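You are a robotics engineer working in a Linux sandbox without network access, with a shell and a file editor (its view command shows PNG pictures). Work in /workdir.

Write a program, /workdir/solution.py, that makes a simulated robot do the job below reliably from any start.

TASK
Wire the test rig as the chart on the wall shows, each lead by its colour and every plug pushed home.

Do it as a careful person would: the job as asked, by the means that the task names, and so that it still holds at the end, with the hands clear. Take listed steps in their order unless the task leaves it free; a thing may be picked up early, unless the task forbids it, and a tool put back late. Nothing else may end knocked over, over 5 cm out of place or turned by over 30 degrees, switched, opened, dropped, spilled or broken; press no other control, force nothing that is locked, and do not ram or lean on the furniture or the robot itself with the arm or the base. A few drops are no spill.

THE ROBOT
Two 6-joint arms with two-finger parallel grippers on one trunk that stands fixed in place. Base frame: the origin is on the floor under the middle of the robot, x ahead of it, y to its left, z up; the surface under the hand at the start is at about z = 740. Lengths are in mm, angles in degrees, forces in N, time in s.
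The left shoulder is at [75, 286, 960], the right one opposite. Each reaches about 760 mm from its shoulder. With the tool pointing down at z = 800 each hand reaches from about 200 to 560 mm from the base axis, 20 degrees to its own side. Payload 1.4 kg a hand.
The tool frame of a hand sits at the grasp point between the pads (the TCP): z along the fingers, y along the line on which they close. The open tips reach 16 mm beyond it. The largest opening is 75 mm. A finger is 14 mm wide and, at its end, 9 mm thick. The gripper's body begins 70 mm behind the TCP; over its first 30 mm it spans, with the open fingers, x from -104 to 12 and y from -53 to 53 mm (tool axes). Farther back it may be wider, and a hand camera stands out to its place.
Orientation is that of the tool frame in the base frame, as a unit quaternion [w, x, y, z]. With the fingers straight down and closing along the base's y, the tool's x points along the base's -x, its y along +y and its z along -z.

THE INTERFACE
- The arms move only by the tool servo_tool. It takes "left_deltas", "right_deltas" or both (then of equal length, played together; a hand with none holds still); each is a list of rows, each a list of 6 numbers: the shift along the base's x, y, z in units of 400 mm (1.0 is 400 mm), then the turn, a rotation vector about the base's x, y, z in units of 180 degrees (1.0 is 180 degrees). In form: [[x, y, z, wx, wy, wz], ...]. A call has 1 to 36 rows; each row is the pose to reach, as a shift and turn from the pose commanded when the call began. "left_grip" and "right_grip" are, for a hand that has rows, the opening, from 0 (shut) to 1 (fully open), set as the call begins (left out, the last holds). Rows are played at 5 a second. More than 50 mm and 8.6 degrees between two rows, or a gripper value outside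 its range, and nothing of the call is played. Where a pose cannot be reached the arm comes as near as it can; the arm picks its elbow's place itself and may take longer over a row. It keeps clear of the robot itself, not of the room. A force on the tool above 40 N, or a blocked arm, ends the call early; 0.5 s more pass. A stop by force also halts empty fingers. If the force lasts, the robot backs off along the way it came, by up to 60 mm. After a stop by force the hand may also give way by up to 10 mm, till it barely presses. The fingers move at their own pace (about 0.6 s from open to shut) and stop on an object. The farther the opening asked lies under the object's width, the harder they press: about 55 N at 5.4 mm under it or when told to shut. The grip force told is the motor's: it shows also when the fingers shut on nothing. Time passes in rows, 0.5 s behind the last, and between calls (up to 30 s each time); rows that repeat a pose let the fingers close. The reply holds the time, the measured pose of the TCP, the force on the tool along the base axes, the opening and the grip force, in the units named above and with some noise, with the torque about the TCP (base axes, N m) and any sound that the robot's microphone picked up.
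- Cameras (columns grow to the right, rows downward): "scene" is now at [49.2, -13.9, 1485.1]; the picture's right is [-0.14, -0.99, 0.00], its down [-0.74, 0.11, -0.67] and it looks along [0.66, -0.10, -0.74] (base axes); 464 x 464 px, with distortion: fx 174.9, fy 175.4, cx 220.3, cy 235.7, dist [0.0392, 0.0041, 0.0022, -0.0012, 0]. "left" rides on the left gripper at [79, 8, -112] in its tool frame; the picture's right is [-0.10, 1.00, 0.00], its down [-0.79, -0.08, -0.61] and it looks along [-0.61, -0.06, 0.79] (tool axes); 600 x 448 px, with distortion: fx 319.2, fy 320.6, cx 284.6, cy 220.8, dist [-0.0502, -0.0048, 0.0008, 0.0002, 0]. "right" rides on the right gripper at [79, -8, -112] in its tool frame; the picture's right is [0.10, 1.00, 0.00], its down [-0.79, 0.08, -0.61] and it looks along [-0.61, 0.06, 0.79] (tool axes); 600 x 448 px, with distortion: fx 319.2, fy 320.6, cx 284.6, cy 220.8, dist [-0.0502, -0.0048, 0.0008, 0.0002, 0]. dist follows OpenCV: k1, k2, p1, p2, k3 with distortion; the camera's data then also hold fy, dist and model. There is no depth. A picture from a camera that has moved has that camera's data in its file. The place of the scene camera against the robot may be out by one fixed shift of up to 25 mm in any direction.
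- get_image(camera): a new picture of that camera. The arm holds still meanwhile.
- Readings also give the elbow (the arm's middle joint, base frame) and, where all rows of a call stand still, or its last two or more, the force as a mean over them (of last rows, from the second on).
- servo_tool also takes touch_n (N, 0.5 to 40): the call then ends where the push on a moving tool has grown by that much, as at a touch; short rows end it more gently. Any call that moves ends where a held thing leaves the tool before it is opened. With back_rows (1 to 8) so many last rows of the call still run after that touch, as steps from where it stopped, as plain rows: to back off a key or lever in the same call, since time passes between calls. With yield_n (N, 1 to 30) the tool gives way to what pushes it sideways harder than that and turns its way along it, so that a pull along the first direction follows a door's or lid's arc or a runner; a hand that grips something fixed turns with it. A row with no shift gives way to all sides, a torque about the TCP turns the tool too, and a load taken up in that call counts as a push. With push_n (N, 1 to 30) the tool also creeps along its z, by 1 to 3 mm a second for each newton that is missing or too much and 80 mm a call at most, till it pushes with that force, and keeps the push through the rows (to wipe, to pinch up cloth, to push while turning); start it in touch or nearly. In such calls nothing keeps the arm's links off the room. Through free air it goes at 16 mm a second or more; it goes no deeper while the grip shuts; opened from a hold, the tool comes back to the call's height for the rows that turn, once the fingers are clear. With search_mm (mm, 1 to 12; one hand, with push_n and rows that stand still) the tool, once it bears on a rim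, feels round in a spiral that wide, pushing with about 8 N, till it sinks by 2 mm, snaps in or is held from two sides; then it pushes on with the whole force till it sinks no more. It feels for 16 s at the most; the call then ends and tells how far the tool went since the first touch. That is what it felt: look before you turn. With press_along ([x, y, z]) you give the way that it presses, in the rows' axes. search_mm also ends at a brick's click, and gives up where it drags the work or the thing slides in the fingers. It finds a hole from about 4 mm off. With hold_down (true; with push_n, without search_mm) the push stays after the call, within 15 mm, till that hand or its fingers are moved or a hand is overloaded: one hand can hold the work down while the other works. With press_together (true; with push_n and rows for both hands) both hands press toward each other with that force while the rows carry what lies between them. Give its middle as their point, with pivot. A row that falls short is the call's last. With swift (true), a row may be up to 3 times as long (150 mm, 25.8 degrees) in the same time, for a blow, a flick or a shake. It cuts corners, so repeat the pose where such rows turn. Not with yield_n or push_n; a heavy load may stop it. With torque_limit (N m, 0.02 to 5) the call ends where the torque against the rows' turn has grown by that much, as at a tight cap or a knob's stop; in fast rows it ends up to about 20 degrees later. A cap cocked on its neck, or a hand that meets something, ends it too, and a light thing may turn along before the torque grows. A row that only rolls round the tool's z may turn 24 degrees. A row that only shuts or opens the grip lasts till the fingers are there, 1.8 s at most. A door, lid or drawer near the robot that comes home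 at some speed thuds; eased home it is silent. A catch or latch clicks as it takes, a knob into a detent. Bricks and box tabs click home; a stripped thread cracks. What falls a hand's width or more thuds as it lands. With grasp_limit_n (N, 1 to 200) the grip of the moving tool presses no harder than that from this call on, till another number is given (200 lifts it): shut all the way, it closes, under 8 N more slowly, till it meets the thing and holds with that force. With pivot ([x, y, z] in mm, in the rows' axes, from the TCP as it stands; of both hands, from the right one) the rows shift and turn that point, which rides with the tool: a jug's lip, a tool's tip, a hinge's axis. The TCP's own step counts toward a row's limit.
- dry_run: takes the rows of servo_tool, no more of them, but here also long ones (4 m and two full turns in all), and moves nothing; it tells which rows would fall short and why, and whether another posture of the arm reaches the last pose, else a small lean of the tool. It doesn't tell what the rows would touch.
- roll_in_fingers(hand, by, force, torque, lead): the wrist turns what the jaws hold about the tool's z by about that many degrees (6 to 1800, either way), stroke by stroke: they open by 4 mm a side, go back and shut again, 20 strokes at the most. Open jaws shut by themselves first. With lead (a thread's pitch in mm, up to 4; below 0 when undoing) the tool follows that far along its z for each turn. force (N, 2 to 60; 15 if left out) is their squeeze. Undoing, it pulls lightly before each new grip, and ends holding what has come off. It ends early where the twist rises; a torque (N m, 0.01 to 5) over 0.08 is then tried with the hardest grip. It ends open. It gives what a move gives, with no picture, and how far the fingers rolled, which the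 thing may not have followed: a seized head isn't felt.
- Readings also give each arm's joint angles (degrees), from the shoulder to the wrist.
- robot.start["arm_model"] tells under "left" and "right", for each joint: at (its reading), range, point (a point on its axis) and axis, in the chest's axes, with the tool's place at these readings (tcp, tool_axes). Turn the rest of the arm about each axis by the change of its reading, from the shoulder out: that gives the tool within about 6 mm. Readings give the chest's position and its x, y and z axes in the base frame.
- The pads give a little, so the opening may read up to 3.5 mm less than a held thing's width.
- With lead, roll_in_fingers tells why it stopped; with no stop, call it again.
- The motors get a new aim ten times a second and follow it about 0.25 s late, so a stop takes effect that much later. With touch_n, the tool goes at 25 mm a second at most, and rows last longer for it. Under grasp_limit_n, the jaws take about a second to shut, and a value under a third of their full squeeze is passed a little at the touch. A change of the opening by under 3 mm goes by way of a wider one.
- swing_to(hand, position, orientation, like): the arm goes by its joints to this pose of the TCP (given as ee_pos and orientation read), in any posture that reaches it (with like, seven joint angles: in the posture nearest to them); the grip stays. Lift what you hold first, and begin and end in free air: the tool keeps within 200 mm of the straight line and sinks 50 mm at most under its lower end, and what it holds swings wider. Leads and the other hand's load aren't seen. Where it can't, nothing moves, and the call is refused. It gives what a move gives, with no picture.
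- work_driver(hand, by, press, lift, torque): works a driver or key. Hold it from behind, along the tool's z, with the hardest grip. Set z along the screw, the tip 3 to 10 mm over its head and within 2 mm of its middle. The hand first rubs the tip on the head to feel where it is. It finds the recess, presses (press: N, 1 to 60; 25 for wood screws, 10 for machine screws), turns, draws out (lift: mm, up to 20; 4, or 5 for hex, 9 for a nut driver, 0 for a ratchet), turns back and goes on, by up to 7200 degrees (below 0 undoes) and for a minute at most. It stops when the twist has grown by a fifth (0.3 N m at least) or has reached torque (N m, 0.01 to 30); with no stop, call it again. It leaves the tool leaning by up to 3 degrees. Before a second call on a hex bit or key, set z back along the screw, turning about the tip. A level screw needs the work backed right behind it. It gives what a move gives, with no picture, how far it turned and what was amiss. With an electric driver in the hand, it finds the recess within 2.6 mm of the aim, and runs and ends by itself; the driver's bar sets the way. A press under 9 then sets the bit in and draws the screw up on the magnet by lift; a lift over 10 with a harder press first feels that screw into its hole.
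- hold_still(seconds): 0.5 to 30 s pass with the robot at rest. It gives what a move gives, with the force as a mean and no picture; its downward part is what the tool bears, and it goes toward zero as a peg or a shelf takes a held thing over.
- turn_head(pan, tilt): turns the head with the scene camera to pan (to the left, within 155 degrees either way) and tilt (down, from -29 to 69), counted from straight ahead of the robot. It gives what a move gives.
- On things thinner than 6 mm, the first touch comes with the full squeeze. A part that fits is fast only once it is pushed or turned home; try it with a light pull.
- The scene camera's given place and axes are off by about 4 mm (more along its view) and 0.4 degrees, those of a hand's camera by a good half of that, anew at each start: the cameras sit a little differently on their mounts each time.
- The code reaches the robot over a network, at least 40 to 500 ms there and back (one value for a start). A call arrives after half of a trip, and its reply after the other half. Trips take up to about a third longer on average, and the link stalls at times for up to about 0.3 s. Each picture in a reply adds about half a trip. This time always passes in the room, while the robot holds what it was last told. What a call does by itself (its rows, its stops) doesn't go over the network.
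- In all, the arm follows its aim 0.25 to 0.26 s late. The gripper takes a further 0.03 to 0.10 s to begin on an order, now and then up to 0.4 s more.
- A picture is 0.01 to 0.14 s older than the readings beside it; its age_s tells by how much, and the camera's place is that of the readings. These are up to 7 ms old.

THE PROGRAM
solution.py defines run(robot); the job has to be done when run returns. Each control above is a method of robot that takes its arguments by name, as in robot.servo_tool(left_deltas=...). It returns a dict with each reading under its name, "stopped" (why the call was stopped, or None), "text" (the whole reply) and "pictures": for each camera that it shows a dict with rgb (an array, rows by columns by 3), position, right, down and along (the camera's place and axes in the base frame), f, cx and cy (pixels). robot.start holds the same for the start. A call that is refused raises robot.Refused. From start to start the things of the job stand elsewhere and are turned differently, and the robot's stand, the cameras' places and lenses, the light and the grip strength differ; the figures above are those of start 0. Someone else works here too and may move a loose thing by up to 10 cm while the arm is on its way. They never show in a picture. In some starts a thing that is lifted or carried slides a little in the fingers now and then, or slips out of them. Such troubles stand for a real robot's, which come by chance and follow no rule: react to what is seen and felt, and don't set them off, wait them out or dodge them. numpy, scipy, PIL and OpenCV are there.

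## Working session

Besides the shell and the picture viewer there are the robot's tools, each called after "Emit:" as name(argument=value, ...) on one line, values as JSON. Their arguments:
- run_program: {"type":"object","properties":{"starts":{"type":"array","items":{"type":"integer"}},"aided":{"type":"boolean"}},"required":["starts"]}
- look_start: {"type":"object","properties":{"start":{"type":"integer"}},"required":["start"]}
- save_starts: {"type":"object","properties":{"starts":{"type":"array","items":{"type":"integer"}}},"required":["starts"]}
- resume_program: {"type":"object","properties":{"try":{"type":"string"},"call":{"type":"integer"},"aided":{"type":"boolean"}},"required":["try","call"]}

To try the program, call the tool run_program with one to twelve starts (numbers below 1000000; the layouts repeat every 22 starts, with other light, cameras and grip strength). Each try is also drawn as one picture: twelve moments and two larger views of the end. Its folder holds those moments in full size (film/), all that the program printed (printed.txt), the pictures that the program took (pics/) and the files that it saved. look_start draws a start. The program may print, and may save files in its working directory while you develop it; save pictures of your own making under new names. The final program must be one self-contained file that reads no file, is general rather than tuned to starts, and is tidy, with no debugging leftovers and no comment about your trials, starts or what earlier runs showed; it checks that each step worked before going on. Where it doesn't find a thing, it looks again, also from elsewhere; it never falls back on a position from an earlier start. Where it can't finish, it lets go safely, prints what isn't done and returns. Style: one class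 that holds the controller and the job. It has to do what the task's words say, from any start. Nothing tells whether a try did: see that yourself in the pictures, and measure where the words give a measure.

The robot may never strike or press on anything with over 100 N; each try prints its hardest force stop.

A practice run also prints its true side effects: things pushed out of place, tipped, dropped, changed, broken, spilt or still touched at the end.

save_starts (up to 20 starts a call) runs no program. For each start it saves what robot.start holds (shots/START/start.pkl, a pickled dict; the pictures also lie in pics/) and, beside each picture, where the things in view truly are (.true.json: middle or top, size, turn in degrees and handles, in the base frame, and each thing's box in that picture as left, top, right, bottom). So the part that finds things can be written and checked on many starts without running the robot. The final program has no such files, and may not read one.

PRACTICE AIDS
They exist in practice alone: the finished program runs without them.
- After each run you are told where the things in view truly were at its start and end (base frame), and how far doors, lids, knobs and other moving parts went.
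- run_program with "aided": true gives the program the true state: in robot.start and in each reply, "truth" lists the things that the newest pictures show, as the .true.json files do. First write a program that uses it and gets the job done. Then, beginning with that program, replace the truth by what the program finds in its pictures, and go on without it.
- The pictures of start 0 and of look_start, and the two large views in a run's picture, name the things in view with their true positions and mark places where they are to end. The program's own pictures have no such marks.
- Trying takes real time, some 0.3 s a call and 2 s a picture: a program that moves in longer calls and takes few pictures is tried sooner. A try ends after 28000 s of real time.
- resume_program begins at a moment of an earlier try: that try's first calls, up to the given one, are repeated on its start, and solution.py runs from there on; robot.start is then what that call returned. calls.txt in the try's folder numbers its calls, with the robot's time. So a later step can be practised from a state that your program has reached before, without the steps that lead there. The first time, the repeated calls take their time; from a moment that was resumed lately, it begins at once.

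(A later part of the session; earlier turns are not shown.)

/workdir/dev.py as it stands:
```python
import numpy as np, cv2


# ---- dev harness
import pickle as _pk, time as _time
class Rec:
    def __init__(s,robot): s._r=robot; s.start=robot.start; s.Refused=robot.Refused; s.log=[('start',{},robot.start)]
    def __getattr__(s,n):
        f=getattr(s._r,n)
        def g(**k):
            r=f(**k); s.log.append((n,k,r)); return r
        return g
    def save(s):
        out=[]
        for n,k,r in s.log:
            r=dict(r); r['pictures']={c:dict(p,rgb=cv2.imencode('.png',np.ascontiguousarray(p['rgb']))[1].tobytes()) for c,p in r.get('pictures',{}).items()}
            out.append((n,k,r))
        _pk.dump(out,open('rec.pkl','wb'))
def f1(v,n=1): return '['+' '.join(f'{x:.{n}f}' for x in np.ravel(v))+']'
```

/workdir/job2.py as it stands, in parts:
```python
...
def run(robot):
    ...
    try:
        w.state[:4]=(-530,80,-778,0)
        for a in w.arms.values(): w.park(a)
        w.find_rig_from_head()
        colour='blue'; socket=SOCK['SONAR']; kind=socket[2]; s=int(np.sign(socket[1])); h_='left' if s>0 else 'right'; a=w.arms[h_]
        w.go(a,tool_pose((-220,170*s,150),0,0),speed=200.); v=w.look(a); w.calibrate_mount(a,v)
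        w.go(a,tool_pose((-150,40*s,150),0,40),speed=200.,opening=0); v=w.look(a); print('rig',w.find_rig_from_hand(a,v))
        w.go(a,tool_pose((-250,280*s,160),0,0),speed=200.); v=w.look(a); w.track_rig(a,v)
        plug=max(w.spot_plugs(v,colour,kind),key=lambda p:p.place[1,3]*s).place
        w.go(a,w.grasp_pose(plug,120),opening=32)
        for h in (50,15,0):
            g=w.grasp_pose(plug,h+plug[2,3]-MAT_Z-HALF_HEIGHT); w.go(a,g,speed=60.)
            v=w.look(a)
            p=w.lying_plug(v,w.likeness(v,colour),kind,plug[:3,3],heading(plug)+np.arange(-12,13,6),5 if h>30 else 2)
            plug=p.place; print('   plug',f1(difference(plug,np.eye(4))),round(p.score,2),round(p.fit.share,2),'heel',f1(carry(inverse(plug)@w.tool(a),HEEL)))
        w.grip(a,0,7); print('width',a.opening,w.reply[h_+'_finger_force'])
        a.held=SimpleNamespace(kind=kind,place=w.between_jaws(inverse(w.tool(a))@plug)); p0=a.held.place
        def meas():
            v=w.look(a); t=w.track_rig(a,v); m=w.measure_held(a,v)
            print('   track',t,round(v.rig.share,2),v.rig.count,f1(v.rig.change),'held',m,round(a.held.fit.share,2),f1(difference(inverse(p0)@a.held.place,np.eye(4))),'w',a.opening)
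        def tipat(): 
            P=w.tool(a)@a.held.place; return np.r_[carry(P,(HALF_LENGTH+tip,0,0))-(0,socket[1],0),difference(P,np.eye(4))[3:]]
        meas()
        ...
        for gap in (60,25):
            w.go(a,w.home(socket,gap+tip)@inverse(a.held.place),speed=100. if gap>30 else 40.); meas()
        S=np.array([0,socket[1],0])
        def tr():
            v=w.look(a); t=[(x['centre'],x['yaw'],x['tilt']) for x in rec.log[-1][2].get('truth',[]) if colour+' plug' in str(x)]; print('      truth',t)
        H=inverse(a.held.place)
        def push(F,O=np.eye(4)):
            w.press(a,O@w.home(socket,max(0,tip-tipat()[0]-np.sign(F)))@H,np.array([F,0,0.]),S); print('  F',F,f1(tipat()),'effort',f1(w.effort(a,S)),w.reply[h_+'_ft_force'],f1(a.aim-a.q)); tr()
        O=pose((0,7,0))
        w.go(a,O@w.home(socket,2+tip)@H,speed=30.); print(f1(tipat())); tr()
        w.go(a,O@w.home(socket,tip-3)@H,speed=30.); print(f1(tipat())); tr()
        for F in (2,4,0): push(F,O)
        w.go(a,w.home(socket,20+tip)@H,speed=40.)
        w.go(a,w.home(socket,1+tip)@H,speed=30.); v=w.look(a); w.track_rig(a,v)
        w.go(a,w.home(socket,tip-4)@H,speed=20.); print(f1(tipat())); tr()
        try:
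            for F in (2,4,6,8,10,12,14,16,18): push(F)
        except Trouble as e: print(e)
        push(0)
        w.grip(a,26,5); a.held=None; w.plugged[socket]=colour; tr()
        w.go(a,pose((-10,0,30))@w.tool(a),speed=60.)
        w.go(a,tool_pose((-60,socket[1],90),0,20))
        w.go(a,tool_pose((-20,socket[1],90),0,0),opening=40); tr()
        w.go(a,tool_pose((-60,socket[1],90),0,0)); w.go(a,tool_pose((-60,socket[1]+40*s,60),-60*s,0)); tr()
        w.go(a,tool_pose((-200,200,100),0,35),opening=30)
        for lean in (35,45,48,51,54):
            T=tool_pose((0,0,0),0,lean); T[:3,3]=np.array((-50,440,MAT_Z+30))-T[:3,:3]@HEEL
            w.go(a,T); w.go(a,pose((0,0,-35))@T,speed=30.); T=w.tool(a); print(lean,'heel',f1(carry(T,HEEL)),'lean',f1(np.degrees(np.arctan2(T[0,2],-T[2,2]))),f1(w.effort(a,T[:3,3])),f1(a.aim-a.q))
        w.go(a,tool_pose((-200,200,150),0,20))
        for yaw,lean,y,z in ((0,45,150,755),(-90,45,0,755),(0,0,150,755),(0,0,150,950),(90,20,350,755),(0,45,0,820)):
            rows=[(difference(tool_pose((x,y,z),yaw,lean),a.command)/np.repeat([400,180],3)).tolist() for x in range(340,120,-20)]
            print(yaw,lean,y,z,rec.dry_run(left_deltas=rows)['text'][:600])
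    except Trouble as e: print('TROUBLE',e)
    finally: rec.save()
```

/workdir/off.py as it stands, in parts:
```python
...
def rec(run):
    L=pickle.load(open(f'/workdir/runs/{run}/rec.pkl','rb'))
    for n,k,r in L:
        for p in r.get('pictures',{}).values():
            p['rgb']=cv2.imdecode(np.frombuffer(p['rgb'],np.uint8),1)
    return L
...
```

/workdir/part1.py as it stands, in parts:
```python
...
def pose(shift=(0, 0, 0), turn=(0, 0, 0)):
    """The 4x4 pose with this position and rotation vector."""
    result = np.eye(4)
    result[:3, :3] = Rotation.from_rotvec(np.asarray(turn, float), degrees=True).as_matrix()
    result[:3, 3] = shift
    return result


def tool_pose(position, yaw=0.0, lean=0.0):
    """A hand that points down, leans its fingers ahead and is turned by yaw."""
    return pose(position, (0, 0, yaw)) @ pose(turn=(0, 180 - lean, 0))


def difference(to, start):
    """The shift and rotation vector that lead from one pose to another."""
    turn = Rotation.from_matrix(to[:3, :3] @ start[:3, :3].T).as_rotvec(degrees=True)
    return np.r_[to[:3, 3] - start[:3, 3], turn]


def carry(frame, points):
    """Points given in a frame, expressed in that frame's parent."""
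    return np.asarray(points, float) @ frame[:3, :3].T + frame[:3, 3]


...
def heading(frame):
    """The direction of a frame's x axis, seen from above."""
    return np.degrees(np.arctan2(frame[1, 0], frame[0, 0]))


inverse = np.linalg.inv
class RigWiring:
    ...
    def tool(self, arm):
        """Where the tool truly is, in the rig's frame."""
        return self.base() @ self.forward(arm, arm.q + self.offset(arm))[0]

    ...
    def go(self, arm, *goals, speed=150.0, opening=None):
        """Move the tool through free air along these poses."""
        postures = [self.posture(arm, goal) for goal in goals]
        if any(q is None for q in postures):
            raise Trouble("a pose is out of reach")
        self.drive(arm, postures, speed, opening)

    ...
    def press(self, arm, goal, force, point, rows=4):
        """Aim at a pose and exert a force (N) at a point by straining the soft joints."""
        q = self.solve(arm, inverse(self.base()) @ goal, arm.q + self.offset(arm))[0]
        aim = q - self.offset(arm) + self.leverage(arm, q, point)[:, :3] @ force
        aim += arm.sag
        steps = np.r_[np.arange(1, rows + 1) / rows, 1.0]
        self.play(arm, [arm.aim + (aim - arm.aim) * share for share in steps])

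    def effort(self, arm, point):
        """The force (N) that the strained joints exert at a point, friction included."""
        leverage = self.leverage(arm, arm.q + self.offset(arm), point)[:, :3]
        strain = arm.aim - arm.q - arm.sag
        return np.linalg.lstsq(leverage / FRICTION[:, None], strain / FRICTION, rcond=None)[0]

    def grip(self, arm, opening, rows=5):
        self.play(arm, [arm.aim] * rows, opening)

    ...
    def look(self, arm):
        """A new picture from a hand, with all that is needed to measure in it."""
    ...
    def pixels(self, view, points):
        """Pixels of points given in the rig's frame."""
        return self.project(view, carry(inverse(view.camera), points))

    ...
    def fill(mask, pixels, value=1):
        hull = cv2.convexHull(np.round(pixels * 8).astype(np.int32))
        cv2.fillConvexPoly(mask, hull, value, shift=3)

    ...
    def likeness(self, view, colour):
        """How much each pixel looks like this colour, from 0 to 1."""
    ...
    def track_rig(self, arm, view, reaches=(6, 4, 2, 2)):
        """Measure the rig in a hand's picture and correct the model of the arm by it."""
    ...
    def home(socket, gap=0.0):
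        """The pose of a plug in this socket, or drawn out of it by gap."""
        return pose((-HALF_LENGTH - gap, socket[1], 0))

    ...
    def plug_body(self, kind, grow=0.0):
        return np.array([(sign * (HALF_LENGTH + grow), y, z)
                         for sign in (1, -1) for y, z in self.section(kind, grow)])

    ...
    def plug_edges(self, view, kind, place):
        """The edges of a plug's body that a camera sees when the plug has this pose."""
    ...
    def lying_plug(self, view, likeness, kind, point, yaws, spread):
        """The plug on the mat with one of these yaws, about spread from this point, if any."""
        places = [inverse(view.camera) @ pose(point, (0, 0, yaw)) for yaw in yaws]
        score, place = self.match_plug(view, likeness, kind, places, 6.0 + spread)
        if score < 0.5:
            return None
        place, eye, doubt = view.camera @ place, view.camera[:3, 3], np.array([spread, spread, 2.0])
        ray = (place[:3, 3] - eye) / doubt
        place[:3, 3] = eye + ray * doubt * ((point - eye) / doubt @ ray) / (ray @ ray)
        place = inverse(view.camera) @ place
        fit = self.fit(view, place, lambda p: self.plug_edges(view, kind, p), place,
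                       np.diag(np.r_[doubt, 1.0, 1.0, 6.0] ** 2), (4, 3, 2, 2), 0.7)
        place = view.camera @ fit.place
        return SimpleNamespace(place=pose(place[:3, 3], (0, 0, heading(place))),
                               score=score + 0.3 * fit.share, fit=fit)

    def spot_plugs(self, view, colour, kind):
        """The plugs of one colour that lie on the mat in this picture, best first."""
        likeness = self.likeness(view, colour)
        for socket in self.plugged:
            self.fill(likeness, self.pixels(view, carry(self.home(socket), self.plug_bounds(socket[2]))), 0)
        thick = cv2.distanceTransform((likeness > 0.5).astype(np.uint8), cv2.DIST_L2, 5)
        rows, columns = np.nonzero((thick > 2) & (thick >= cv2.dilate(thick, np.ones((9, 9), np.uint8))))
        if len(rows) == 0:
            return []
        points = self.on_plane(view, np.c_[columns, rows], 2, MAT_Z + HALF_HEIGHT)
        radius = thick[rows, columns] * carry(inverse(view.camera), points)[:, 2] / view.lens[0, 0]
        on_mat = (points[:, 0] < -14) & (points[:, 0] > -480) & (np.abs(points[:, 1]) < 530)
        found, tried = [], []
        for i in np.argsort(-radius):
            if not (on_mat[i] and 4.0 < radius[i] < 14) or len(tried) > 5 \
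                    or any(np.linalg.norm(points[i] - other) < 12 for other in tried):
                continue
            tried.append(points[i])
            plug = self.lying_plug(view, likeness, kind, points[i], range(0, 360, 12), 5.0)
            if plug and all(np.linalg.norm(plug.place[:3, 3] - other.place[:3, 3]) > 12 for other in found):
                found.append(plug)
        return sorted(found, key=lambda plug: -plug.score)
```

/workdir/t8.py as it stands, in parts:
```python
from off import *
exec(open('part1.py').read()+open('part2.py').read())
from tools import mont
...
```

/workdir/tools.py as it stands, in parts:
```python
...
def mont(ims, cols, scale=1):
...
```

View /workdir/tmp/a.png

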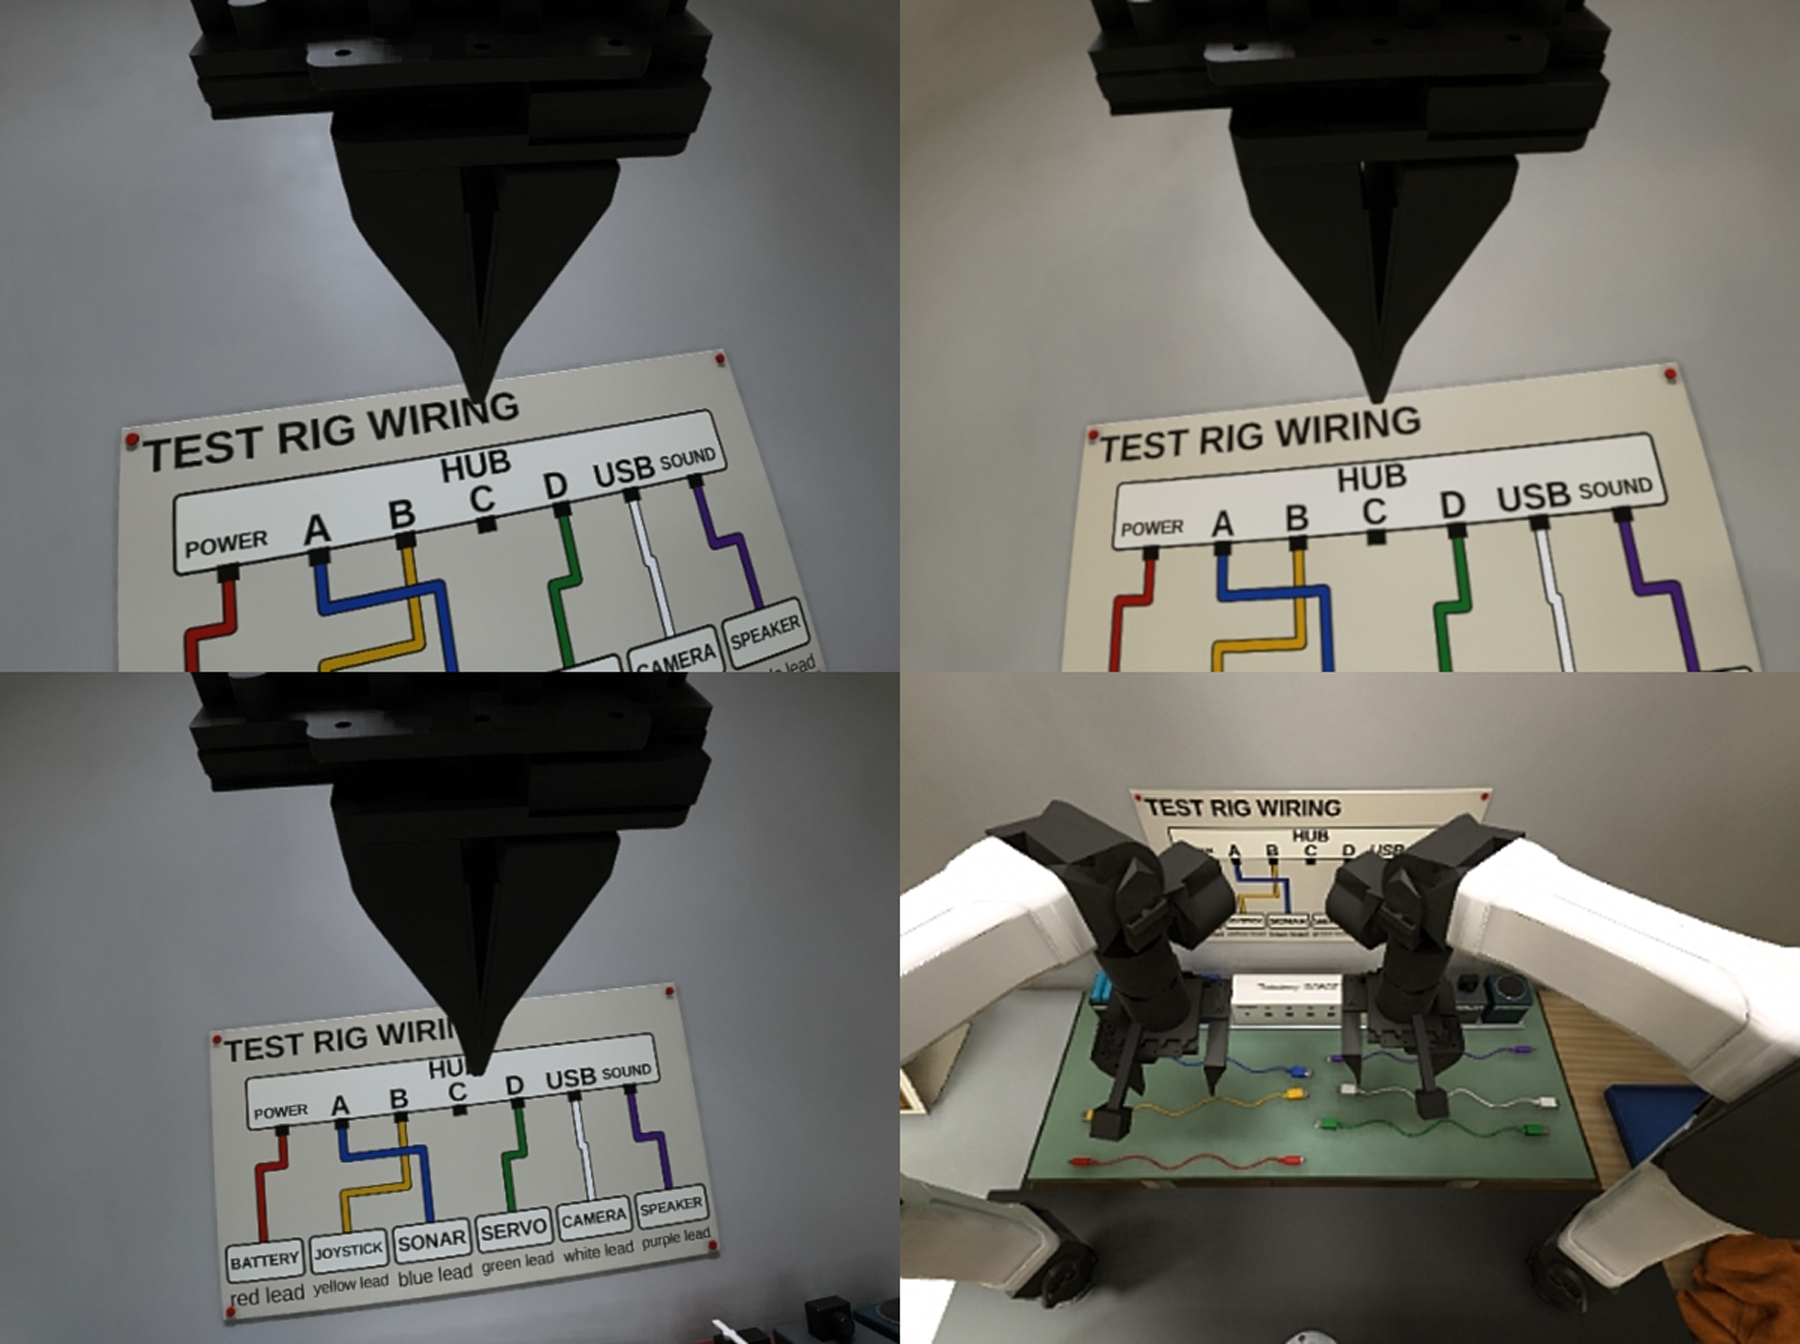

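```bash
cd /workdir && python - <<'EOF'
s=open('part1.py').read()
old=s[s.index("        place = inverse(view.camera) @ place\n        fit = self.fit(view, place, lambda p: self.plug_edges(view, kind, p), place,\n                       np.diag(np.r_[doubt"):s.index("    def spot_plugs")]
new='''        plug = self.trace_plug(view, kind, place, np.diag(np.r_[doubt, 1.0, 1.0, 6.0] ** 2), (4, 3, 2, 2))
        plug.score = score + 0.3 * plug.share
        return plug

    def trace_plug(self, view, kind, place, doubt, reaches):
        """Refine the pose of a lying plug by its edges."""
        place = inverse(view.camera) @ place
        fit = self.fit(view, place, lambda p: self.plug_edges(view, kind, p), place, doubt, reaches)
        place = view.camera @ fit.place
        return SimpleNamespace(place=pose(place[:3, 3], (0, 0, heading(place))),
                               doubt=fit.doubt, share=fit.share)

    def follow_plug(self, view, colour, kind, plug):
        """Measure a lying plug again from nearer by. None if it is no longer there."""
        doubt = plug.doubt + np.diag(np.array([0.7, 0.7, 0.7, 0.5, 0.5, 1.0]) ** 2)
        tries = [self.trace_plug(view, kind, plug.place @ pose(shift), doubt, (5, 4, 3, 2, 2))
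                 for shift in ((0, 0, 0), (0, 2, 0), (0, -2, 0), (0, 0, 2), (0, 0, -2))]
        best = max(tries, key=lambda found: found.share - 0.05 * np.linalg.norm(
            found.place[:3, 3] - plug.place[:3, 3]))
        return best if best.share > 0.4 and self.cover(view, colour, kind, best.place) > 0.3 else None

    def cover(self, view, colour, kind, place):
        """How much of what is in view of a plug's body with this pose has this colour."""
        body = np.zeros_like(view.free)
        self.fill(body, self.pixels(view, carry(place, self.plug_body(kind, -0.7))))
        body = (body * view.free) > 0
        return self.likeness(view, colour)[body].mean() if body.sum() > 20 else 0.0

'''
s=s.replace(old,new)
open('part1.py','w').write(s)
j=open('job2.py').read()
j=j.replace("plug=max(w.spot_plugs(v,colour,kind),key=lambda p:p.place[1,3]*s).place","p=max(w.spot_plugs(v,colour,kind),key=lambda p:p.place[1,3]*s); plug=p.place")
j=j.replace("p=w.lying_plug(v,w.likeness(v,colour),kind,plug[:3,3],heading(plug)+np.arange(-12,13,6),5 if h>30 else 2)","p=w.lying_plug(v,w.likeness(v,colour),kind,plug[:3,3],heading(plug)+np.arange(-12,13,6),5) if h>30 else w.follow_plug(v,colour,kind,p)")
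j=j.replace("round(p.score,2),round(p.fit.share,2)","round(p.share,2),round(w.cover(v,colour,kind,plug),2),f1(np.sqrt(np.diag(p.doubt)))")
j=j.replace("""        w.go(a,tool_pose((-20,socket[1],90),0,0),opening=40); tr()
        w.go(a,tool_pose((-60,socket[1],90),0,0)); w.go(a,tool_pose((-60,socket[1]+40*s,60),-60*s,0)); tr()
""","        tr(); w.go(a,tool_pose((-50,socket[1],60),0,25),opening=60); tr()\n")
j=j.replace("for F in (2,4,6,8,10,12,14,16,18): push(F)","for F in (3,6,8,10,12,14): push(F)")
j=j.replace("""        O=pose((0,7,0))
        w.go(a,O@w.home(socket,2+tip)@H,speed=30.); print(f1(tipat())); tr()
        w.go(a,O@w.home(socket,tip-3)@H,speed=30.); print(f1(tipat())); tr()
        for F in (2,4,0): push(F,O)
        w.go(a,w.home(socket,20+tip)@H,speed=40.)
""","")
j=j.replace("""            print(yaw,lean,y,z,rec.dry_run(left_deltas=rows)['text'][:600])""","""            r=rec.dry_run(left_deltas=rows); print(yaw,lean,y,z,list(r),r['text'][:900])""")
open('job2.py','w').write(j)
EOF
cat part1.py part2.py dev.py job2.py > solution.py
```

```text
(no output)
```

Emit:
run_program(starts=[0], aided=true)

```text
start 0: the program ran to its end; ended at 100 s after 67 calls; force stops 0; side effects: none; picture: runs/017_start0/film.png
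truly, at the start (base frame, mm): red lead middle [342.0, 127.0, 743.0]; red plug middle [334.0, 302.0, 746.0], turned 2.0 degrees; red plug middle [350.0, -47.0, 746.0], turned -178.0 degrees; yellow lead middle [383.0, 130.0, 743.0]; yellow plug middle [369.0, 306.0, 746.0], turned 5.0 degrees; yellow plug middle [397.0, -46.0, 746.0], turned -175.0 degrees; blue lead middle [479.0, 110.0, 743.0]; blue plug middle [479.0, 286.0, 746.0], turned 0.0 degrees; blue plug middle [478.0, -67.0, 746.0], turned 180.0 degrees; green lead middle [313.0, -274.0, 743.0]; green plug middle [295.0, -98.0, 746.0], turned 6.0 degrees; green plug middle [330.0, -450.0, 746.0], turned -174.0 degrees; white lead middle [394.0, -335.0, 743.0]; white plug middle [411.0, -161.0, 746.0], turned -6.0 degrees; white plug middle [377.0, -509.0, 746.0], turned 174.0 degrees; purple lead middle [457.0, -314.0, 743.0]
truly, at the end (base frame, mm): red lead middle [342.0, 127.0, 743.0]; red plug middle [334.0, 302.0, 746.0], turned 2.0 degrees; red plug middle [350.0, -47.0, 746.0], turned -178.0 degrees; yellow lead middle [383.0, 130.0, 743.0]; yellow plug middle [369.0, 306.0, 746.0], turned 5.0 degrees; yellow plug middle [397.0, -46.0, 746.0], turned -175.0 degrees; blue lead middle [436.0, 32.0, 752.0]; blue plug middle [543.0, 108.0, 782.0], turned -89.0 degrees; blue plug middle [485.0, -98.0, 746.0], turned -130.0 degrees; green lead middle [313.0, -274.0, 743.0]; green plug middle [295.0, -98.0, 746.0], turned 6.0 degrees; green plug middle [330.0, -450.0, 746.0], turned -174.0 degrees; white lead middle [394.0, -335.0, 743.0]; white plug middle [411.0, -161.0, 746.0], turned -6.0 degrees; white plug middle [377.0, -509.0, 746.0], turned 174.0 degrees; purple lead middle [457.0,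 -314.0, 743.0]
 -130.0, 90)]
  F 14 [17.0 1.5 3.9 -0.3 -1.3 0.7] effort [12.5 0.0 0.3] [-14.7, 1.5, -2.3] [-1.7 -1.3 -3.9 -14.3 4.1 -0.2]
      truth [([543.0, 108.0, 782.0], -89.0, 90), ([485.0, -98.0, 746.0], -130.0, 90)]
  F 0 [12.9 -1.9 0.7 -0.2 -0.5 0.0] effort [0.1 0.2 -1.0] [-2.2, 1.3, 0.3] [-0.2 0.1 -0.5 0.8 -0.1 -0.2]
      truth [([543.0, 108.0, 782.0], -89.0, 90), ([485.0, -98.0, 746.0], -130.0, 90)]
      truth [([543.0, 108.0, 782.0], -89.0, 90), ([485.0, -98.0, 746.0], -130.0, 90)]
      truth [([543.0, 108.0, 782.0], -89.0, 90), ([485.0, -98.0, 746.0], -130.0, 90)]
      truth [([543.0, 108.0, 782.0], -89.0, 90), ([485.0, -98.0, 746.0], -130.0, 90)]
35 heel [-53.1 440.1 -42.1] lean [34.7] [5.0 0.1 -8.8] [-0.2 2.0 0.1 -1.6 -0.3 -0.2]
45 heel [-52.7 438.9 -42.1] lean [44.4] [8.6 0.3 -10.2] [-0.3 2.3 0.3 -2.5 -0.3 -0.1]
48 heel [-47.5 439.3 -41.8] lean [48.7] [6.0 0.3 -7.2] [-0.3 1.7 -0.6 -0.8 -0.3 -0.4]
51 heel [-46.2 440.8 -41.8] lean [52.0] [5.2 0.1 -5.9] [-0.1 1.6 -0.5 -0.3 -0.3 -0.0]
54 heel [-47.1 439.4 -41.9] lean [54.9] [7.5 0.5 -7.6] [0.1 1.8 -0.7 -0.5 0.4 -0.2]
0 45 150 755 ['stopped', 'text', 'left hand would fall short', 'truth', 'pictures'] left hand would fall short: row 3, 4, 5, 6, 7, 8, 9, 10, 11 (row 3: the arm would meet the robot's body; short by 16.0 mm and 0.0 degrees; no clear posture reaches the last pose from here)
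-90 45 0 755 ['stopped', 'text', 'left hand would fall short', 'truth', 'pictures'] left hand would fall short: row 8, 9, 10, 11 (row 8: the arm would meet the robot's body; short by 20.0 mm and 0.0 degrees; no clear posture reaches the last pose from here)
0 0 150 755 ['stopped', 'text', 'left hand would fall short', 'truth', 'pictures'] left hand would fall short: row 10, 11 (row 10: the arm would meet the robot's body; short by 16.0 mm and 0.0 degrees; no clear posture reaches the last pose from here)
0 0 150 950 ['stopped', 'text', 'every row is in reach', 'truth', 'pictures'] every row is in reach
90 20 350 755 ['stopped', 'text', 'left hand would fall short', 'truth', 'pictures'] left hand would fall short: row 8, 9, 10, 11 (row 8: the arm would meet the robot's body; short by 17.0 mm and 0.0 degrees; no clear posture reaches the last pose from here)
0 45 0 820 ['stopped', 'text', 'left hand would fall short', 'truth', 'pictures'] left hand would fall short: row 2, 3, 4, 5, 6, 7, 8, 9, 10, 11 (row 2: the arm would meet the robot's body; short by 4.0 mm and 0.0 degrees; no clear posture reaches the last pose from here)
```

```bash
cd /workdir; cut -c1-1000 runs/017_start0/printed.txt
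```

```text
rig True
   plug [-82.0 387.8 -37.9 0.0 0.0 89.4] 0.94 0.91 [1.3 0.2 0.7 0.8 0.6 0.7] heel [-14.0 -5.2 46.3]
   plug [-81.9 388.3 -36.7 0.0 0.0 89.5] 0.88 0.85 [1.0 0.1 0.3 0.7 0.5 0.5] heel [-8.9 0.7 8.2]
   plug [-81.9 387.8 -37.4 0.0 0.0 89.4] 0.9 0.57 [1.0 0.1 0.2 0.6 0.5 0.4] heel [-10.3 0.6 -4.6]
width 15.6 54.9
   track False 0.19 7 [-0.3 -0.1 -0.9 -0.0 0.1 0.0] held True 0.71 [0.0 -0.0 -0.2 0.0 -1.1 -0.0] w 15.6
   track False 0.2 9 [-1.4 -1.2 1.2 -0.0 0.1 -0.1] held True 0.64 [-0.1 -0.0 -0.3 0.0 -0.7 -0.0] w 15.6
   track True 0.87 212 [-2.2 0.6 0.3 0.1 -0.3 0.0] held True 0.6 [-0.2 -0.0 0.8 0.0 -4.9 -0.0] w 15.6
   track True 0.95 210 [1.1 2.3 -0.9 0.1 -0.3 0.3] held True 0.75 [-0.2 -0.0 0.2 0.0 -2.4 -0.0] w 15.6
[2.7 -0.6 -1.1 -0.0 0.2 -0.3]
      truth [([533.0, 109.0, 781.0], -88.0, 90), ([485.0, -98.0, 746.0], -130.0, 90)]
  F 3 [5.2 -0.8 1.2 -0.1 -0.2 -0.1] effort [3.0 0.0 0.0] [-2.0, 0.7, -1.1] [-0.4 -0.4 -0.5 -3.4 1.1 0.1]
      truth [([534.0, 108.0, 782.0], -88.0, 90), ([485.0, -98.0, 746.0], -130.0, 90)]
  F 6 [7.1 0.0 1.9 -0.3 -0.4 0.1] effort [5.6 0.1 -0.0] [-4.1, 0.2, -0.9] [-0.7 -0.4 -1.8 -6.2 2.0 -0.1]
      truth [([535.0, 108.0, 782.0], -88.0, 90), ([485.0, -98.0, 746.0], -130.0, 90)]
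  F 8 [9.2 0.3 2.4 -0.3 -1.0 0.2] effort [7.0 0.2 -0.2] [-8.7, 2.0, -1.2] [-1.0 -0.5 -2.8 -7.5 2.5 0.0]
      truth [([537.0, 108.0, 782.0], -89.0, 90), ([485.0, -98.0, 746.0], -130.0, 90)]
  F 10 [13.6 0.3 2.9 -0.4 -1.2 0.4] effort [8.4 0.2 0.4] [-13.3, 2.6, -0.9] [-1.2 -1.0 -2.9 -9.6 3.0 -0.1]
      truth [([541.0, 108.0, 782.0], -88.0, 90), ([485.0, -98.0, 746.0], -130.0, 90)]
  F 12 [15.3 1.1 3.3 -0.3 -1.1 0.5] effort [10.9 0.1 -0.2] [-15.6, 1.7, -1.2] [-1.5 -1.0 -3.7 -12.1 3.5 -0.1]
      truth [([541.0, 108.0, 782.0], -89.0, 90), ([485.0, -98.0, 746.0], -130.0, 90)]
  F 14 [17.0 1.5 3.9 -0.3 -1.3 0.7] effort [12.5 0.0 0.3] [-14.7, 1.5, -2.3] [-1.7 -1.3 -3.9 -14.3 4.1 -0.2]
      truth [([543.0, 108.0, 782.0], -89.0, 90), ([485.0, -98.0, 746.0], -130.0, 90)]
  F 0 [12.9 -1.9 0.7 -0.2 -0.5 0.0] effort [0.1 0.2 -1.0] [-2.2, 1.3, 0.3] [-0.2 0.1 -0.5 0.8 -0.1 -0.2]
      truth [([543.0, 108.0, 782.0], -89.0, 90), ([485.0, -98.0, 746.0], -130.0, 90)]
      truth [([543.0, 108.0, 782.0], -89.0, 90), ([485.0, -98.0, 746.0], -130.0, 90)]
      truth [([543.0, 108.0, 782.0], -89.0, 90), ([485.0, -98.0, 746.0], -130.0, 90)]
      truth [([543.0, 108.0, 782.0], -89.0, 90), ([485.0, -98.0, 746.0], -130.0, 90)]
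35 heel [-53.1 440.1 -42.1] lean [34.7] [5.0 0.1 -8.8] [-0.2 2.0 0.1 -1.6 -0.3 -0.2]
45 heel [-52.7 438.9 -42.1] lean [44.4] [8.6 0.3 -10.2] [-0.3 2.3 0.3 -2.5 -0.3 -0.1]
48 heel [-47.5 439.3 -41.8] lean [48.7] [6.0 0.3 -7.2] [-0.3 1.7 -0.6 -0.8 -0.3 -0.4]
51 heel [-46.2 440.8 -41.8] lean [52.0] [5.2 0.1 -5.9] [-0.1 1.6 -0.5 -0.3 -0.3 -0.0]
54 heel [-47.1 439.4 -41.9] lean [54.9] [7.5 0.5 -7.6] [0.1 1.8 -0.7 -0.5 0.4 -0.2]
0 45 150 755 ['stopped', 'text', 'left hand would fall short', 'truth', 'pictures'] left hand would fall short: row 3, 4, 5, 6, 7, 8, 9, 10, 11 (row 3: the arm would meet the robot's body; short by 16.0 mm and 0.0 degrees; no clear posture reaches the last pose from here)
-90 45 0 755 ['stopped', 'text', 'left hand would fall short', 'truth', 'pictures'] left hand would fall short: row 8, 9, 10, 11 (row 8: the arm would meet the robot's body; short by 20.0 mm and 0.0 degrees; no clear posture reaches the last pose from here)
0 0 150 755 ['stopped', 'text', 'left hand would fall short', 'truth', 'pictures'] left hand would fall short: row 10, 11 (row 10: the arm would meet the robot's body; short by 16.0 mm and 0.0 degrees; no clear posture reaches the last pose from here)
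0 0 150 950 ['stopped', 'text', 'every row is in reach', 'truth', 'pictures'] every row is in reach
90 20 350 755 ['stopped', 'text', 'left hand would fall short', 'truth', 'pictures'] left hand would fall short: row 8, 9, 10, 11 (row 8: the arm would meet the robot's body; short by 17.0 mm and 0.0 degrees; no clear posture reaches the last pose from here)
0 45 0 820 ['stopped', 'text', 'left hand would fall short', 'truth', 'pictures'] left hand would fall short: row 2, 3, 4, 5, 6, 7, 8, 9, 10, 11 (row 2: the arm would meet the robot's body; short by 4.0 mm and 0.0 degrees; no clear posture reaches the last pose from here)
```

```bash
cd /workdir && python - <<'EOF'
from off import *
from tools import mont
L=rec('017_start0'); P=[r['pictures'][k['camera']] for n,k,r in L if n=='get_image']
print(len(P))
ims=[np.ascontiguousarray(p['rgb'][::-1,::-1,::-1]) for p in P[-4:]]
g=lambda a:(255*(a/255.)**.7).astype(np.uint8)
cv2.imwrite('tmp/a.png',mont([g(i) for i in ims[1:]]+[cv2.resize(g(i[180:330,215:415]),(600,448),interpolation=cv2.INTER_CUBIC) for i in ims[1:]],3))
EOF
cat runs/017_start0/calls.txt | tail -45 | cut -c1-150
```

```text
23
23 44.3 s servo_tool
24 44.4 s get_image
25 46.8 s servo_tool
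26 46.8 s get_image
27 48.5 s servo_tool
28 48.6 s get_image
29 50.3 s servo_tool
30 50.4 s get_image
31 52.0 s servo_tool
32 52.1 s get_image
33 53.8 s servo_tool
34 53.9 s get_image
35 55.6 s servo_tool
36 55.6 s get_image
37 57.3 s servo_tool
38 57.4 s get_image
39 59.0 s servo_tool
40 59.1 s get_image
41 60.8 s servo_tool
42 60.9 s get_image
43 62.8 s servo_tool
44 62.9 s get_image
45 64.7 s servo_tool
46 67.5 s servo_tool
47 67.7 s get_image
48 69.5 s servo_tool
49 69.6 s get_image
50 72.3 s servo_tool
51 75.7 s servo_tool
52 78.2 s servo_tool
53 80.0 s servo_tool
54 82.6 s servo_tool
55 84.1 s servo_tool
56 86.7 s servo_tool
57 88.3 s servo_tool
58 90.9 s servo_tool
59 92.5 s servo_tool
60 95.2 s servo_tool
61 99.8 s servo_tool
62 99.9 s dry_run
63 100.0 s dry_run
64 100.1 s dry_run
65 100.2 s dry_run
66 100.3 s dry_run
67 100.4 s dry_run
```

View /workdir/tmp/a.png

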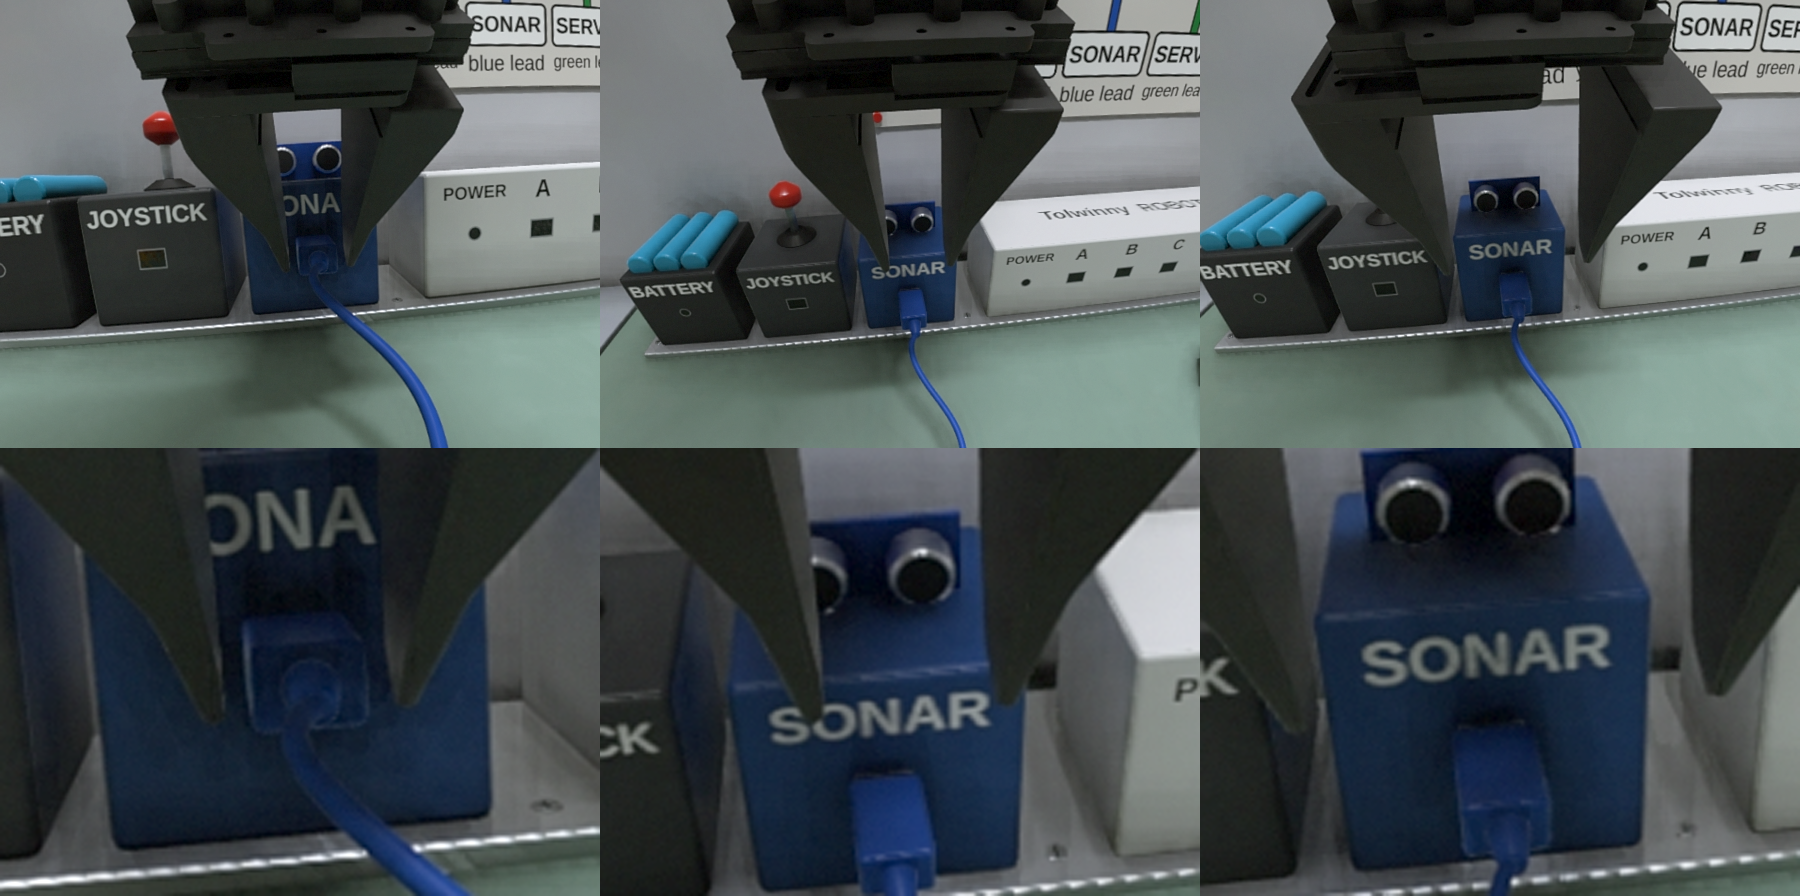

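```bash
cd /workdir && python - <<'EOF'
j=open('job2.py').read()
a=j.index("        def push(F"); b=j.index("    except Trouble as e: print('TROUBLE'")
j=j[:a]+'''        def push(F,own=False):
            w.press(a,w.tool(a) if own else w.home(socket,max(0,tip-tipat()[0]-np.sign(F)))@H,np.array([F,0,0.]),S); print('  F',F,f1(tipat()),'effort',f1(w.effort(a,S)),w.reply[h_+'_ft_force'],f1(a.aim-a.q),[(k,v) for k,v in w.reply.items() if 'sound' in k or 'hear' in k],'click' in w.reply['text']); tr()
        w.go(a,w.home(socket,1+tip)@H,speed=30.); v=w.look(a); w.track_rig(a,v)
        w.go(a,w.home(socket,tip-4)@H,speed=20.); print(f1(tipat())); tr()
        try:
            push(4); push(7)
            for F in (9,11,13,15,17,19,21): push(F,True)
        except Trouble as e: print(e)
        print(w.reply['text'])
        push(0,True)
        try:
            for F in (-4,-7,-10,-13): push(F,True)
            for F in (0,10,15,18,18,0): push(F,True)
        except Trouble as e: print(e)
        w.grip(a,26,5); a.held=None; w.plugged[socket]=colour; tr()
        w.go(a,pose((-10,0,30))@w.tool(a),speed=60.)
        w.go(a,tool_pose((-50,socket[1],60),0,25),opening=60); tr()
        w.go(a,tool_pose((-200,250,150),0,10),opening=26)
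        import re
        def probe(yaw,lean,y,z,roll=0):
            xs=list(range(340,60,-8))
            rows=[(difference(pose((x,y,z),(0,roll,0))@tool_pose((0,0,0),yaw,lean),a.command)/np.repeat([400,180],3)).tolist() for x in xs]
            t=rec.dry_run(left_deltas=rows)['text']; m=re.search(r'short: row ([\\d, ]+)',t)
            print(yaw,lean,y,z,roll,[xs[int(i)-1] for i in m.group(1).replace(',',' ').split()][:3] if m else None,t[t.find('('):][:100])
        for y in (0,150,300,400):
            for yaw in (-90,90):
                for lean in (0,-15,20): probe(yaw,lean,y,752)
        for z in (770,790,810,830,850,880,920): probe(-90,0,100,z); probe(0,0,100,z); probe(0,45,100,z)
        for roll in (10,20,30): probe(-90,0,100,752,roll); probe(90,0,350,752,roll)
        for yaw in (-120,-105,-75,-60,-45,-30): probe(yaw,0,100,752)
        for yaw in (120,105,75,60,45,30): probe(yaw,0,350,752)
        w.grip(a,75); probe(-90,0,100,752); probe(-90,20,100,752)
'''+j[b:]
open('job2b.py','w').write(j)
EOF
cat part1.py part2.py dev.py job2b.py > solution.py
```

```text
(no output)
```

Emit:
run_program(starts=[0], aided=true)

```text
start 0: the program ran to its end; ended at 91 s after 126 calls; force stops 0; side effects: none; picture: runs/018_start0/film.png
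truly, at the start (base frame, mm): red lead middle [342.0, 127.0, 743.0]; red plug middle [334.0, 302.0, 746.0], turned 2.0 degrees; red plug middle [350.0, -47.0, 746.0], turned -178.0 degrees; yellow lead middle [383.0, 130.0, 743.0]; yellow plug middle [369.0, 306.0, 746.0], turned 5.0 degrees; yellow plug middle [397.0, -46.0, 746.0], turned -175.0 degrees; blue lead middle [479.0, 110.0, 743.0]; blue plug middle [479.0, 286.0, 746.0], turned 0.0 degrees; blue plug middle [478.0, -67.0, 746.0], turned 180.0 degrees; green lead middle [313.0, -274.0, 743.0]; green plug middle [295.0, -98.0, 746.0], turned 6.0 degrees; green plug middle [330.0, -450.0, 746.0], turned -174.0 degrees; white lead middle [394.0, -335.0, 743.0]; white plug middle [411.0, -161.0, 746.0], turned -6.0 degrees; white plug middle [377.0, -509.0, 746.0], turned 174.0 degrees; purple lead middle [457.0, -314.0, 743.0]
truly, at the end (base frame, mm): red lead middle [342.0, 127.0, 743.0]; red plug middle [334.0, 302.0, 746.0], turned 2.0 degrees; red plug middle [350.0, -47.0, 746.0], turned -178.0 degrees; yellow lead middle [379.0, 129.0, 743.0]; yellow plug middle [369.0, 306.0, 746.0], turned 5.0 degrees; yellow plug middle [397.0, -46.0, 746.0], turned -172.0 degrees; blue lead middle [429.0, 34.0, 742.0]; blue plug middle [532.0, 121.0, 748.0], turned -85.0 degrees; blue plug middle [486.0, -95.0, 746.0], turned -126.0 degrees; green lead middle [313.0, -274.0, 743.0]; green plug middle [295.0, -98.0, 746.0], turned 6.0 degrees; green plug middle [330.0, -450.0, 746.0], turned -174.0 degrees; white lead middle [394.0, -335.0, 743.0]; white plug middle [411.0, -161.0, 746.0], turned -6.0 degrees; white plug middle [377.0, -509.0, 746.0], turned 174.0 degrees; purple lead middle [457.0,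 -314.0, 743.0]
72] (row 20: the arm would meet the robot's body; short by 6.0 mm and 0.0 degrees; no clear posture reac
-90 0 100 752 20 [172, 164, 156] (row 22: the arm would meet the robot's body; short by 8.0 mm and 0.0 degrees; no clear posture reac
90 0 350 752 20 [172, 164, 156] (row 22: the arm would meet the robot's body; short by 9.0 mm and 0.0 degrees; no clear posture reac
-90 0 100 752 30 [164, 156, 148] (row 23: the arm would meet the robot's body; short by 6.0 mm and 0.0 degrees; no clear posture reac
90 0 350 752 30 [164, 156, 148] (row 23: the arm would meet the robot's body; short by 7.0 mm and 0.0 degrees; no clear posture reac
-120 0 100 752 0 [228, 220, 212] (row 15: the arm would meet the robot's body; short by 7.0 mm and 0.0 degrees; no clear posture reac
-105 0 100 752 0 [212, 204, 196] (row 17: the arm would meet the robot's body; short by 8.0 mm and 0.0 degrees; no clear posture reac
-75 0 100 752 0 [196, 188, 180] (row 19: the arm would meet the robot's body; short by 4.0 mm and 0.0 degrees; no clear posture reac
-60 0 100 752 0 [188, 180, 172] (row 20: the arm would meet the robot's body; short by 6.0 mm and 0.0 degrees; no clear posture reac
-45 0 100 752 0 [180, 172, 164] (row 21: the arm would meet the robot's body; short by 8.0 mm and 0.0 degrees; no clear posture reac
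-30 0 100 752 0 [172, 164, 156] (row 22: the arm would meet the robot's body; short by 10.0 mm and 0.0 degrees; no clear posture rea
120 0 350 752 0 [228, 220, 212] (row 15: the arm would meet the robot's body; short by 8.0 mm and 0.0 degrees; no clear posture reac
105 0 350 752 0 [220, 212, 204] (row 16: the arm would meet the robot's body; short by 3.0 mm and 0.0 degrees; no clear posture reac
75 0 350 752 0 [196, 188, 180] (row 19: the arm would meet the robot's body; short by 6.0 mm and 0.0 degrees; no clear posture reac
60 0 350 752 0 [188, 180, 172] (row 20: the arm would meet the robot's body; short by 6.0 mm and 0.0 degrees; no clear posture reac
45 0 350 752 0 [180, 172, 164] (row 21: the arm would meet the robot's body; short by 9.0 mm and 0.0 degrees; no clear posture reac
30 0 350 752 0 [188, 180, 172] (row 20: the arm would meet the robot's body; short by 7.0 mm and 0.0 degrees; no clear posture reac
-90 0 100 752 0 [212, 204, 196] (row 17: the arm would meet the robot's body; short by 7.0 mm and 0.0 degrees; no clear posture reac
-90 20 100 752 0 [212, 204, 196] (row 17: the arm would meet the robot's body; short by 7.0 mm and 0.0 degrees; no clear posture reac
```

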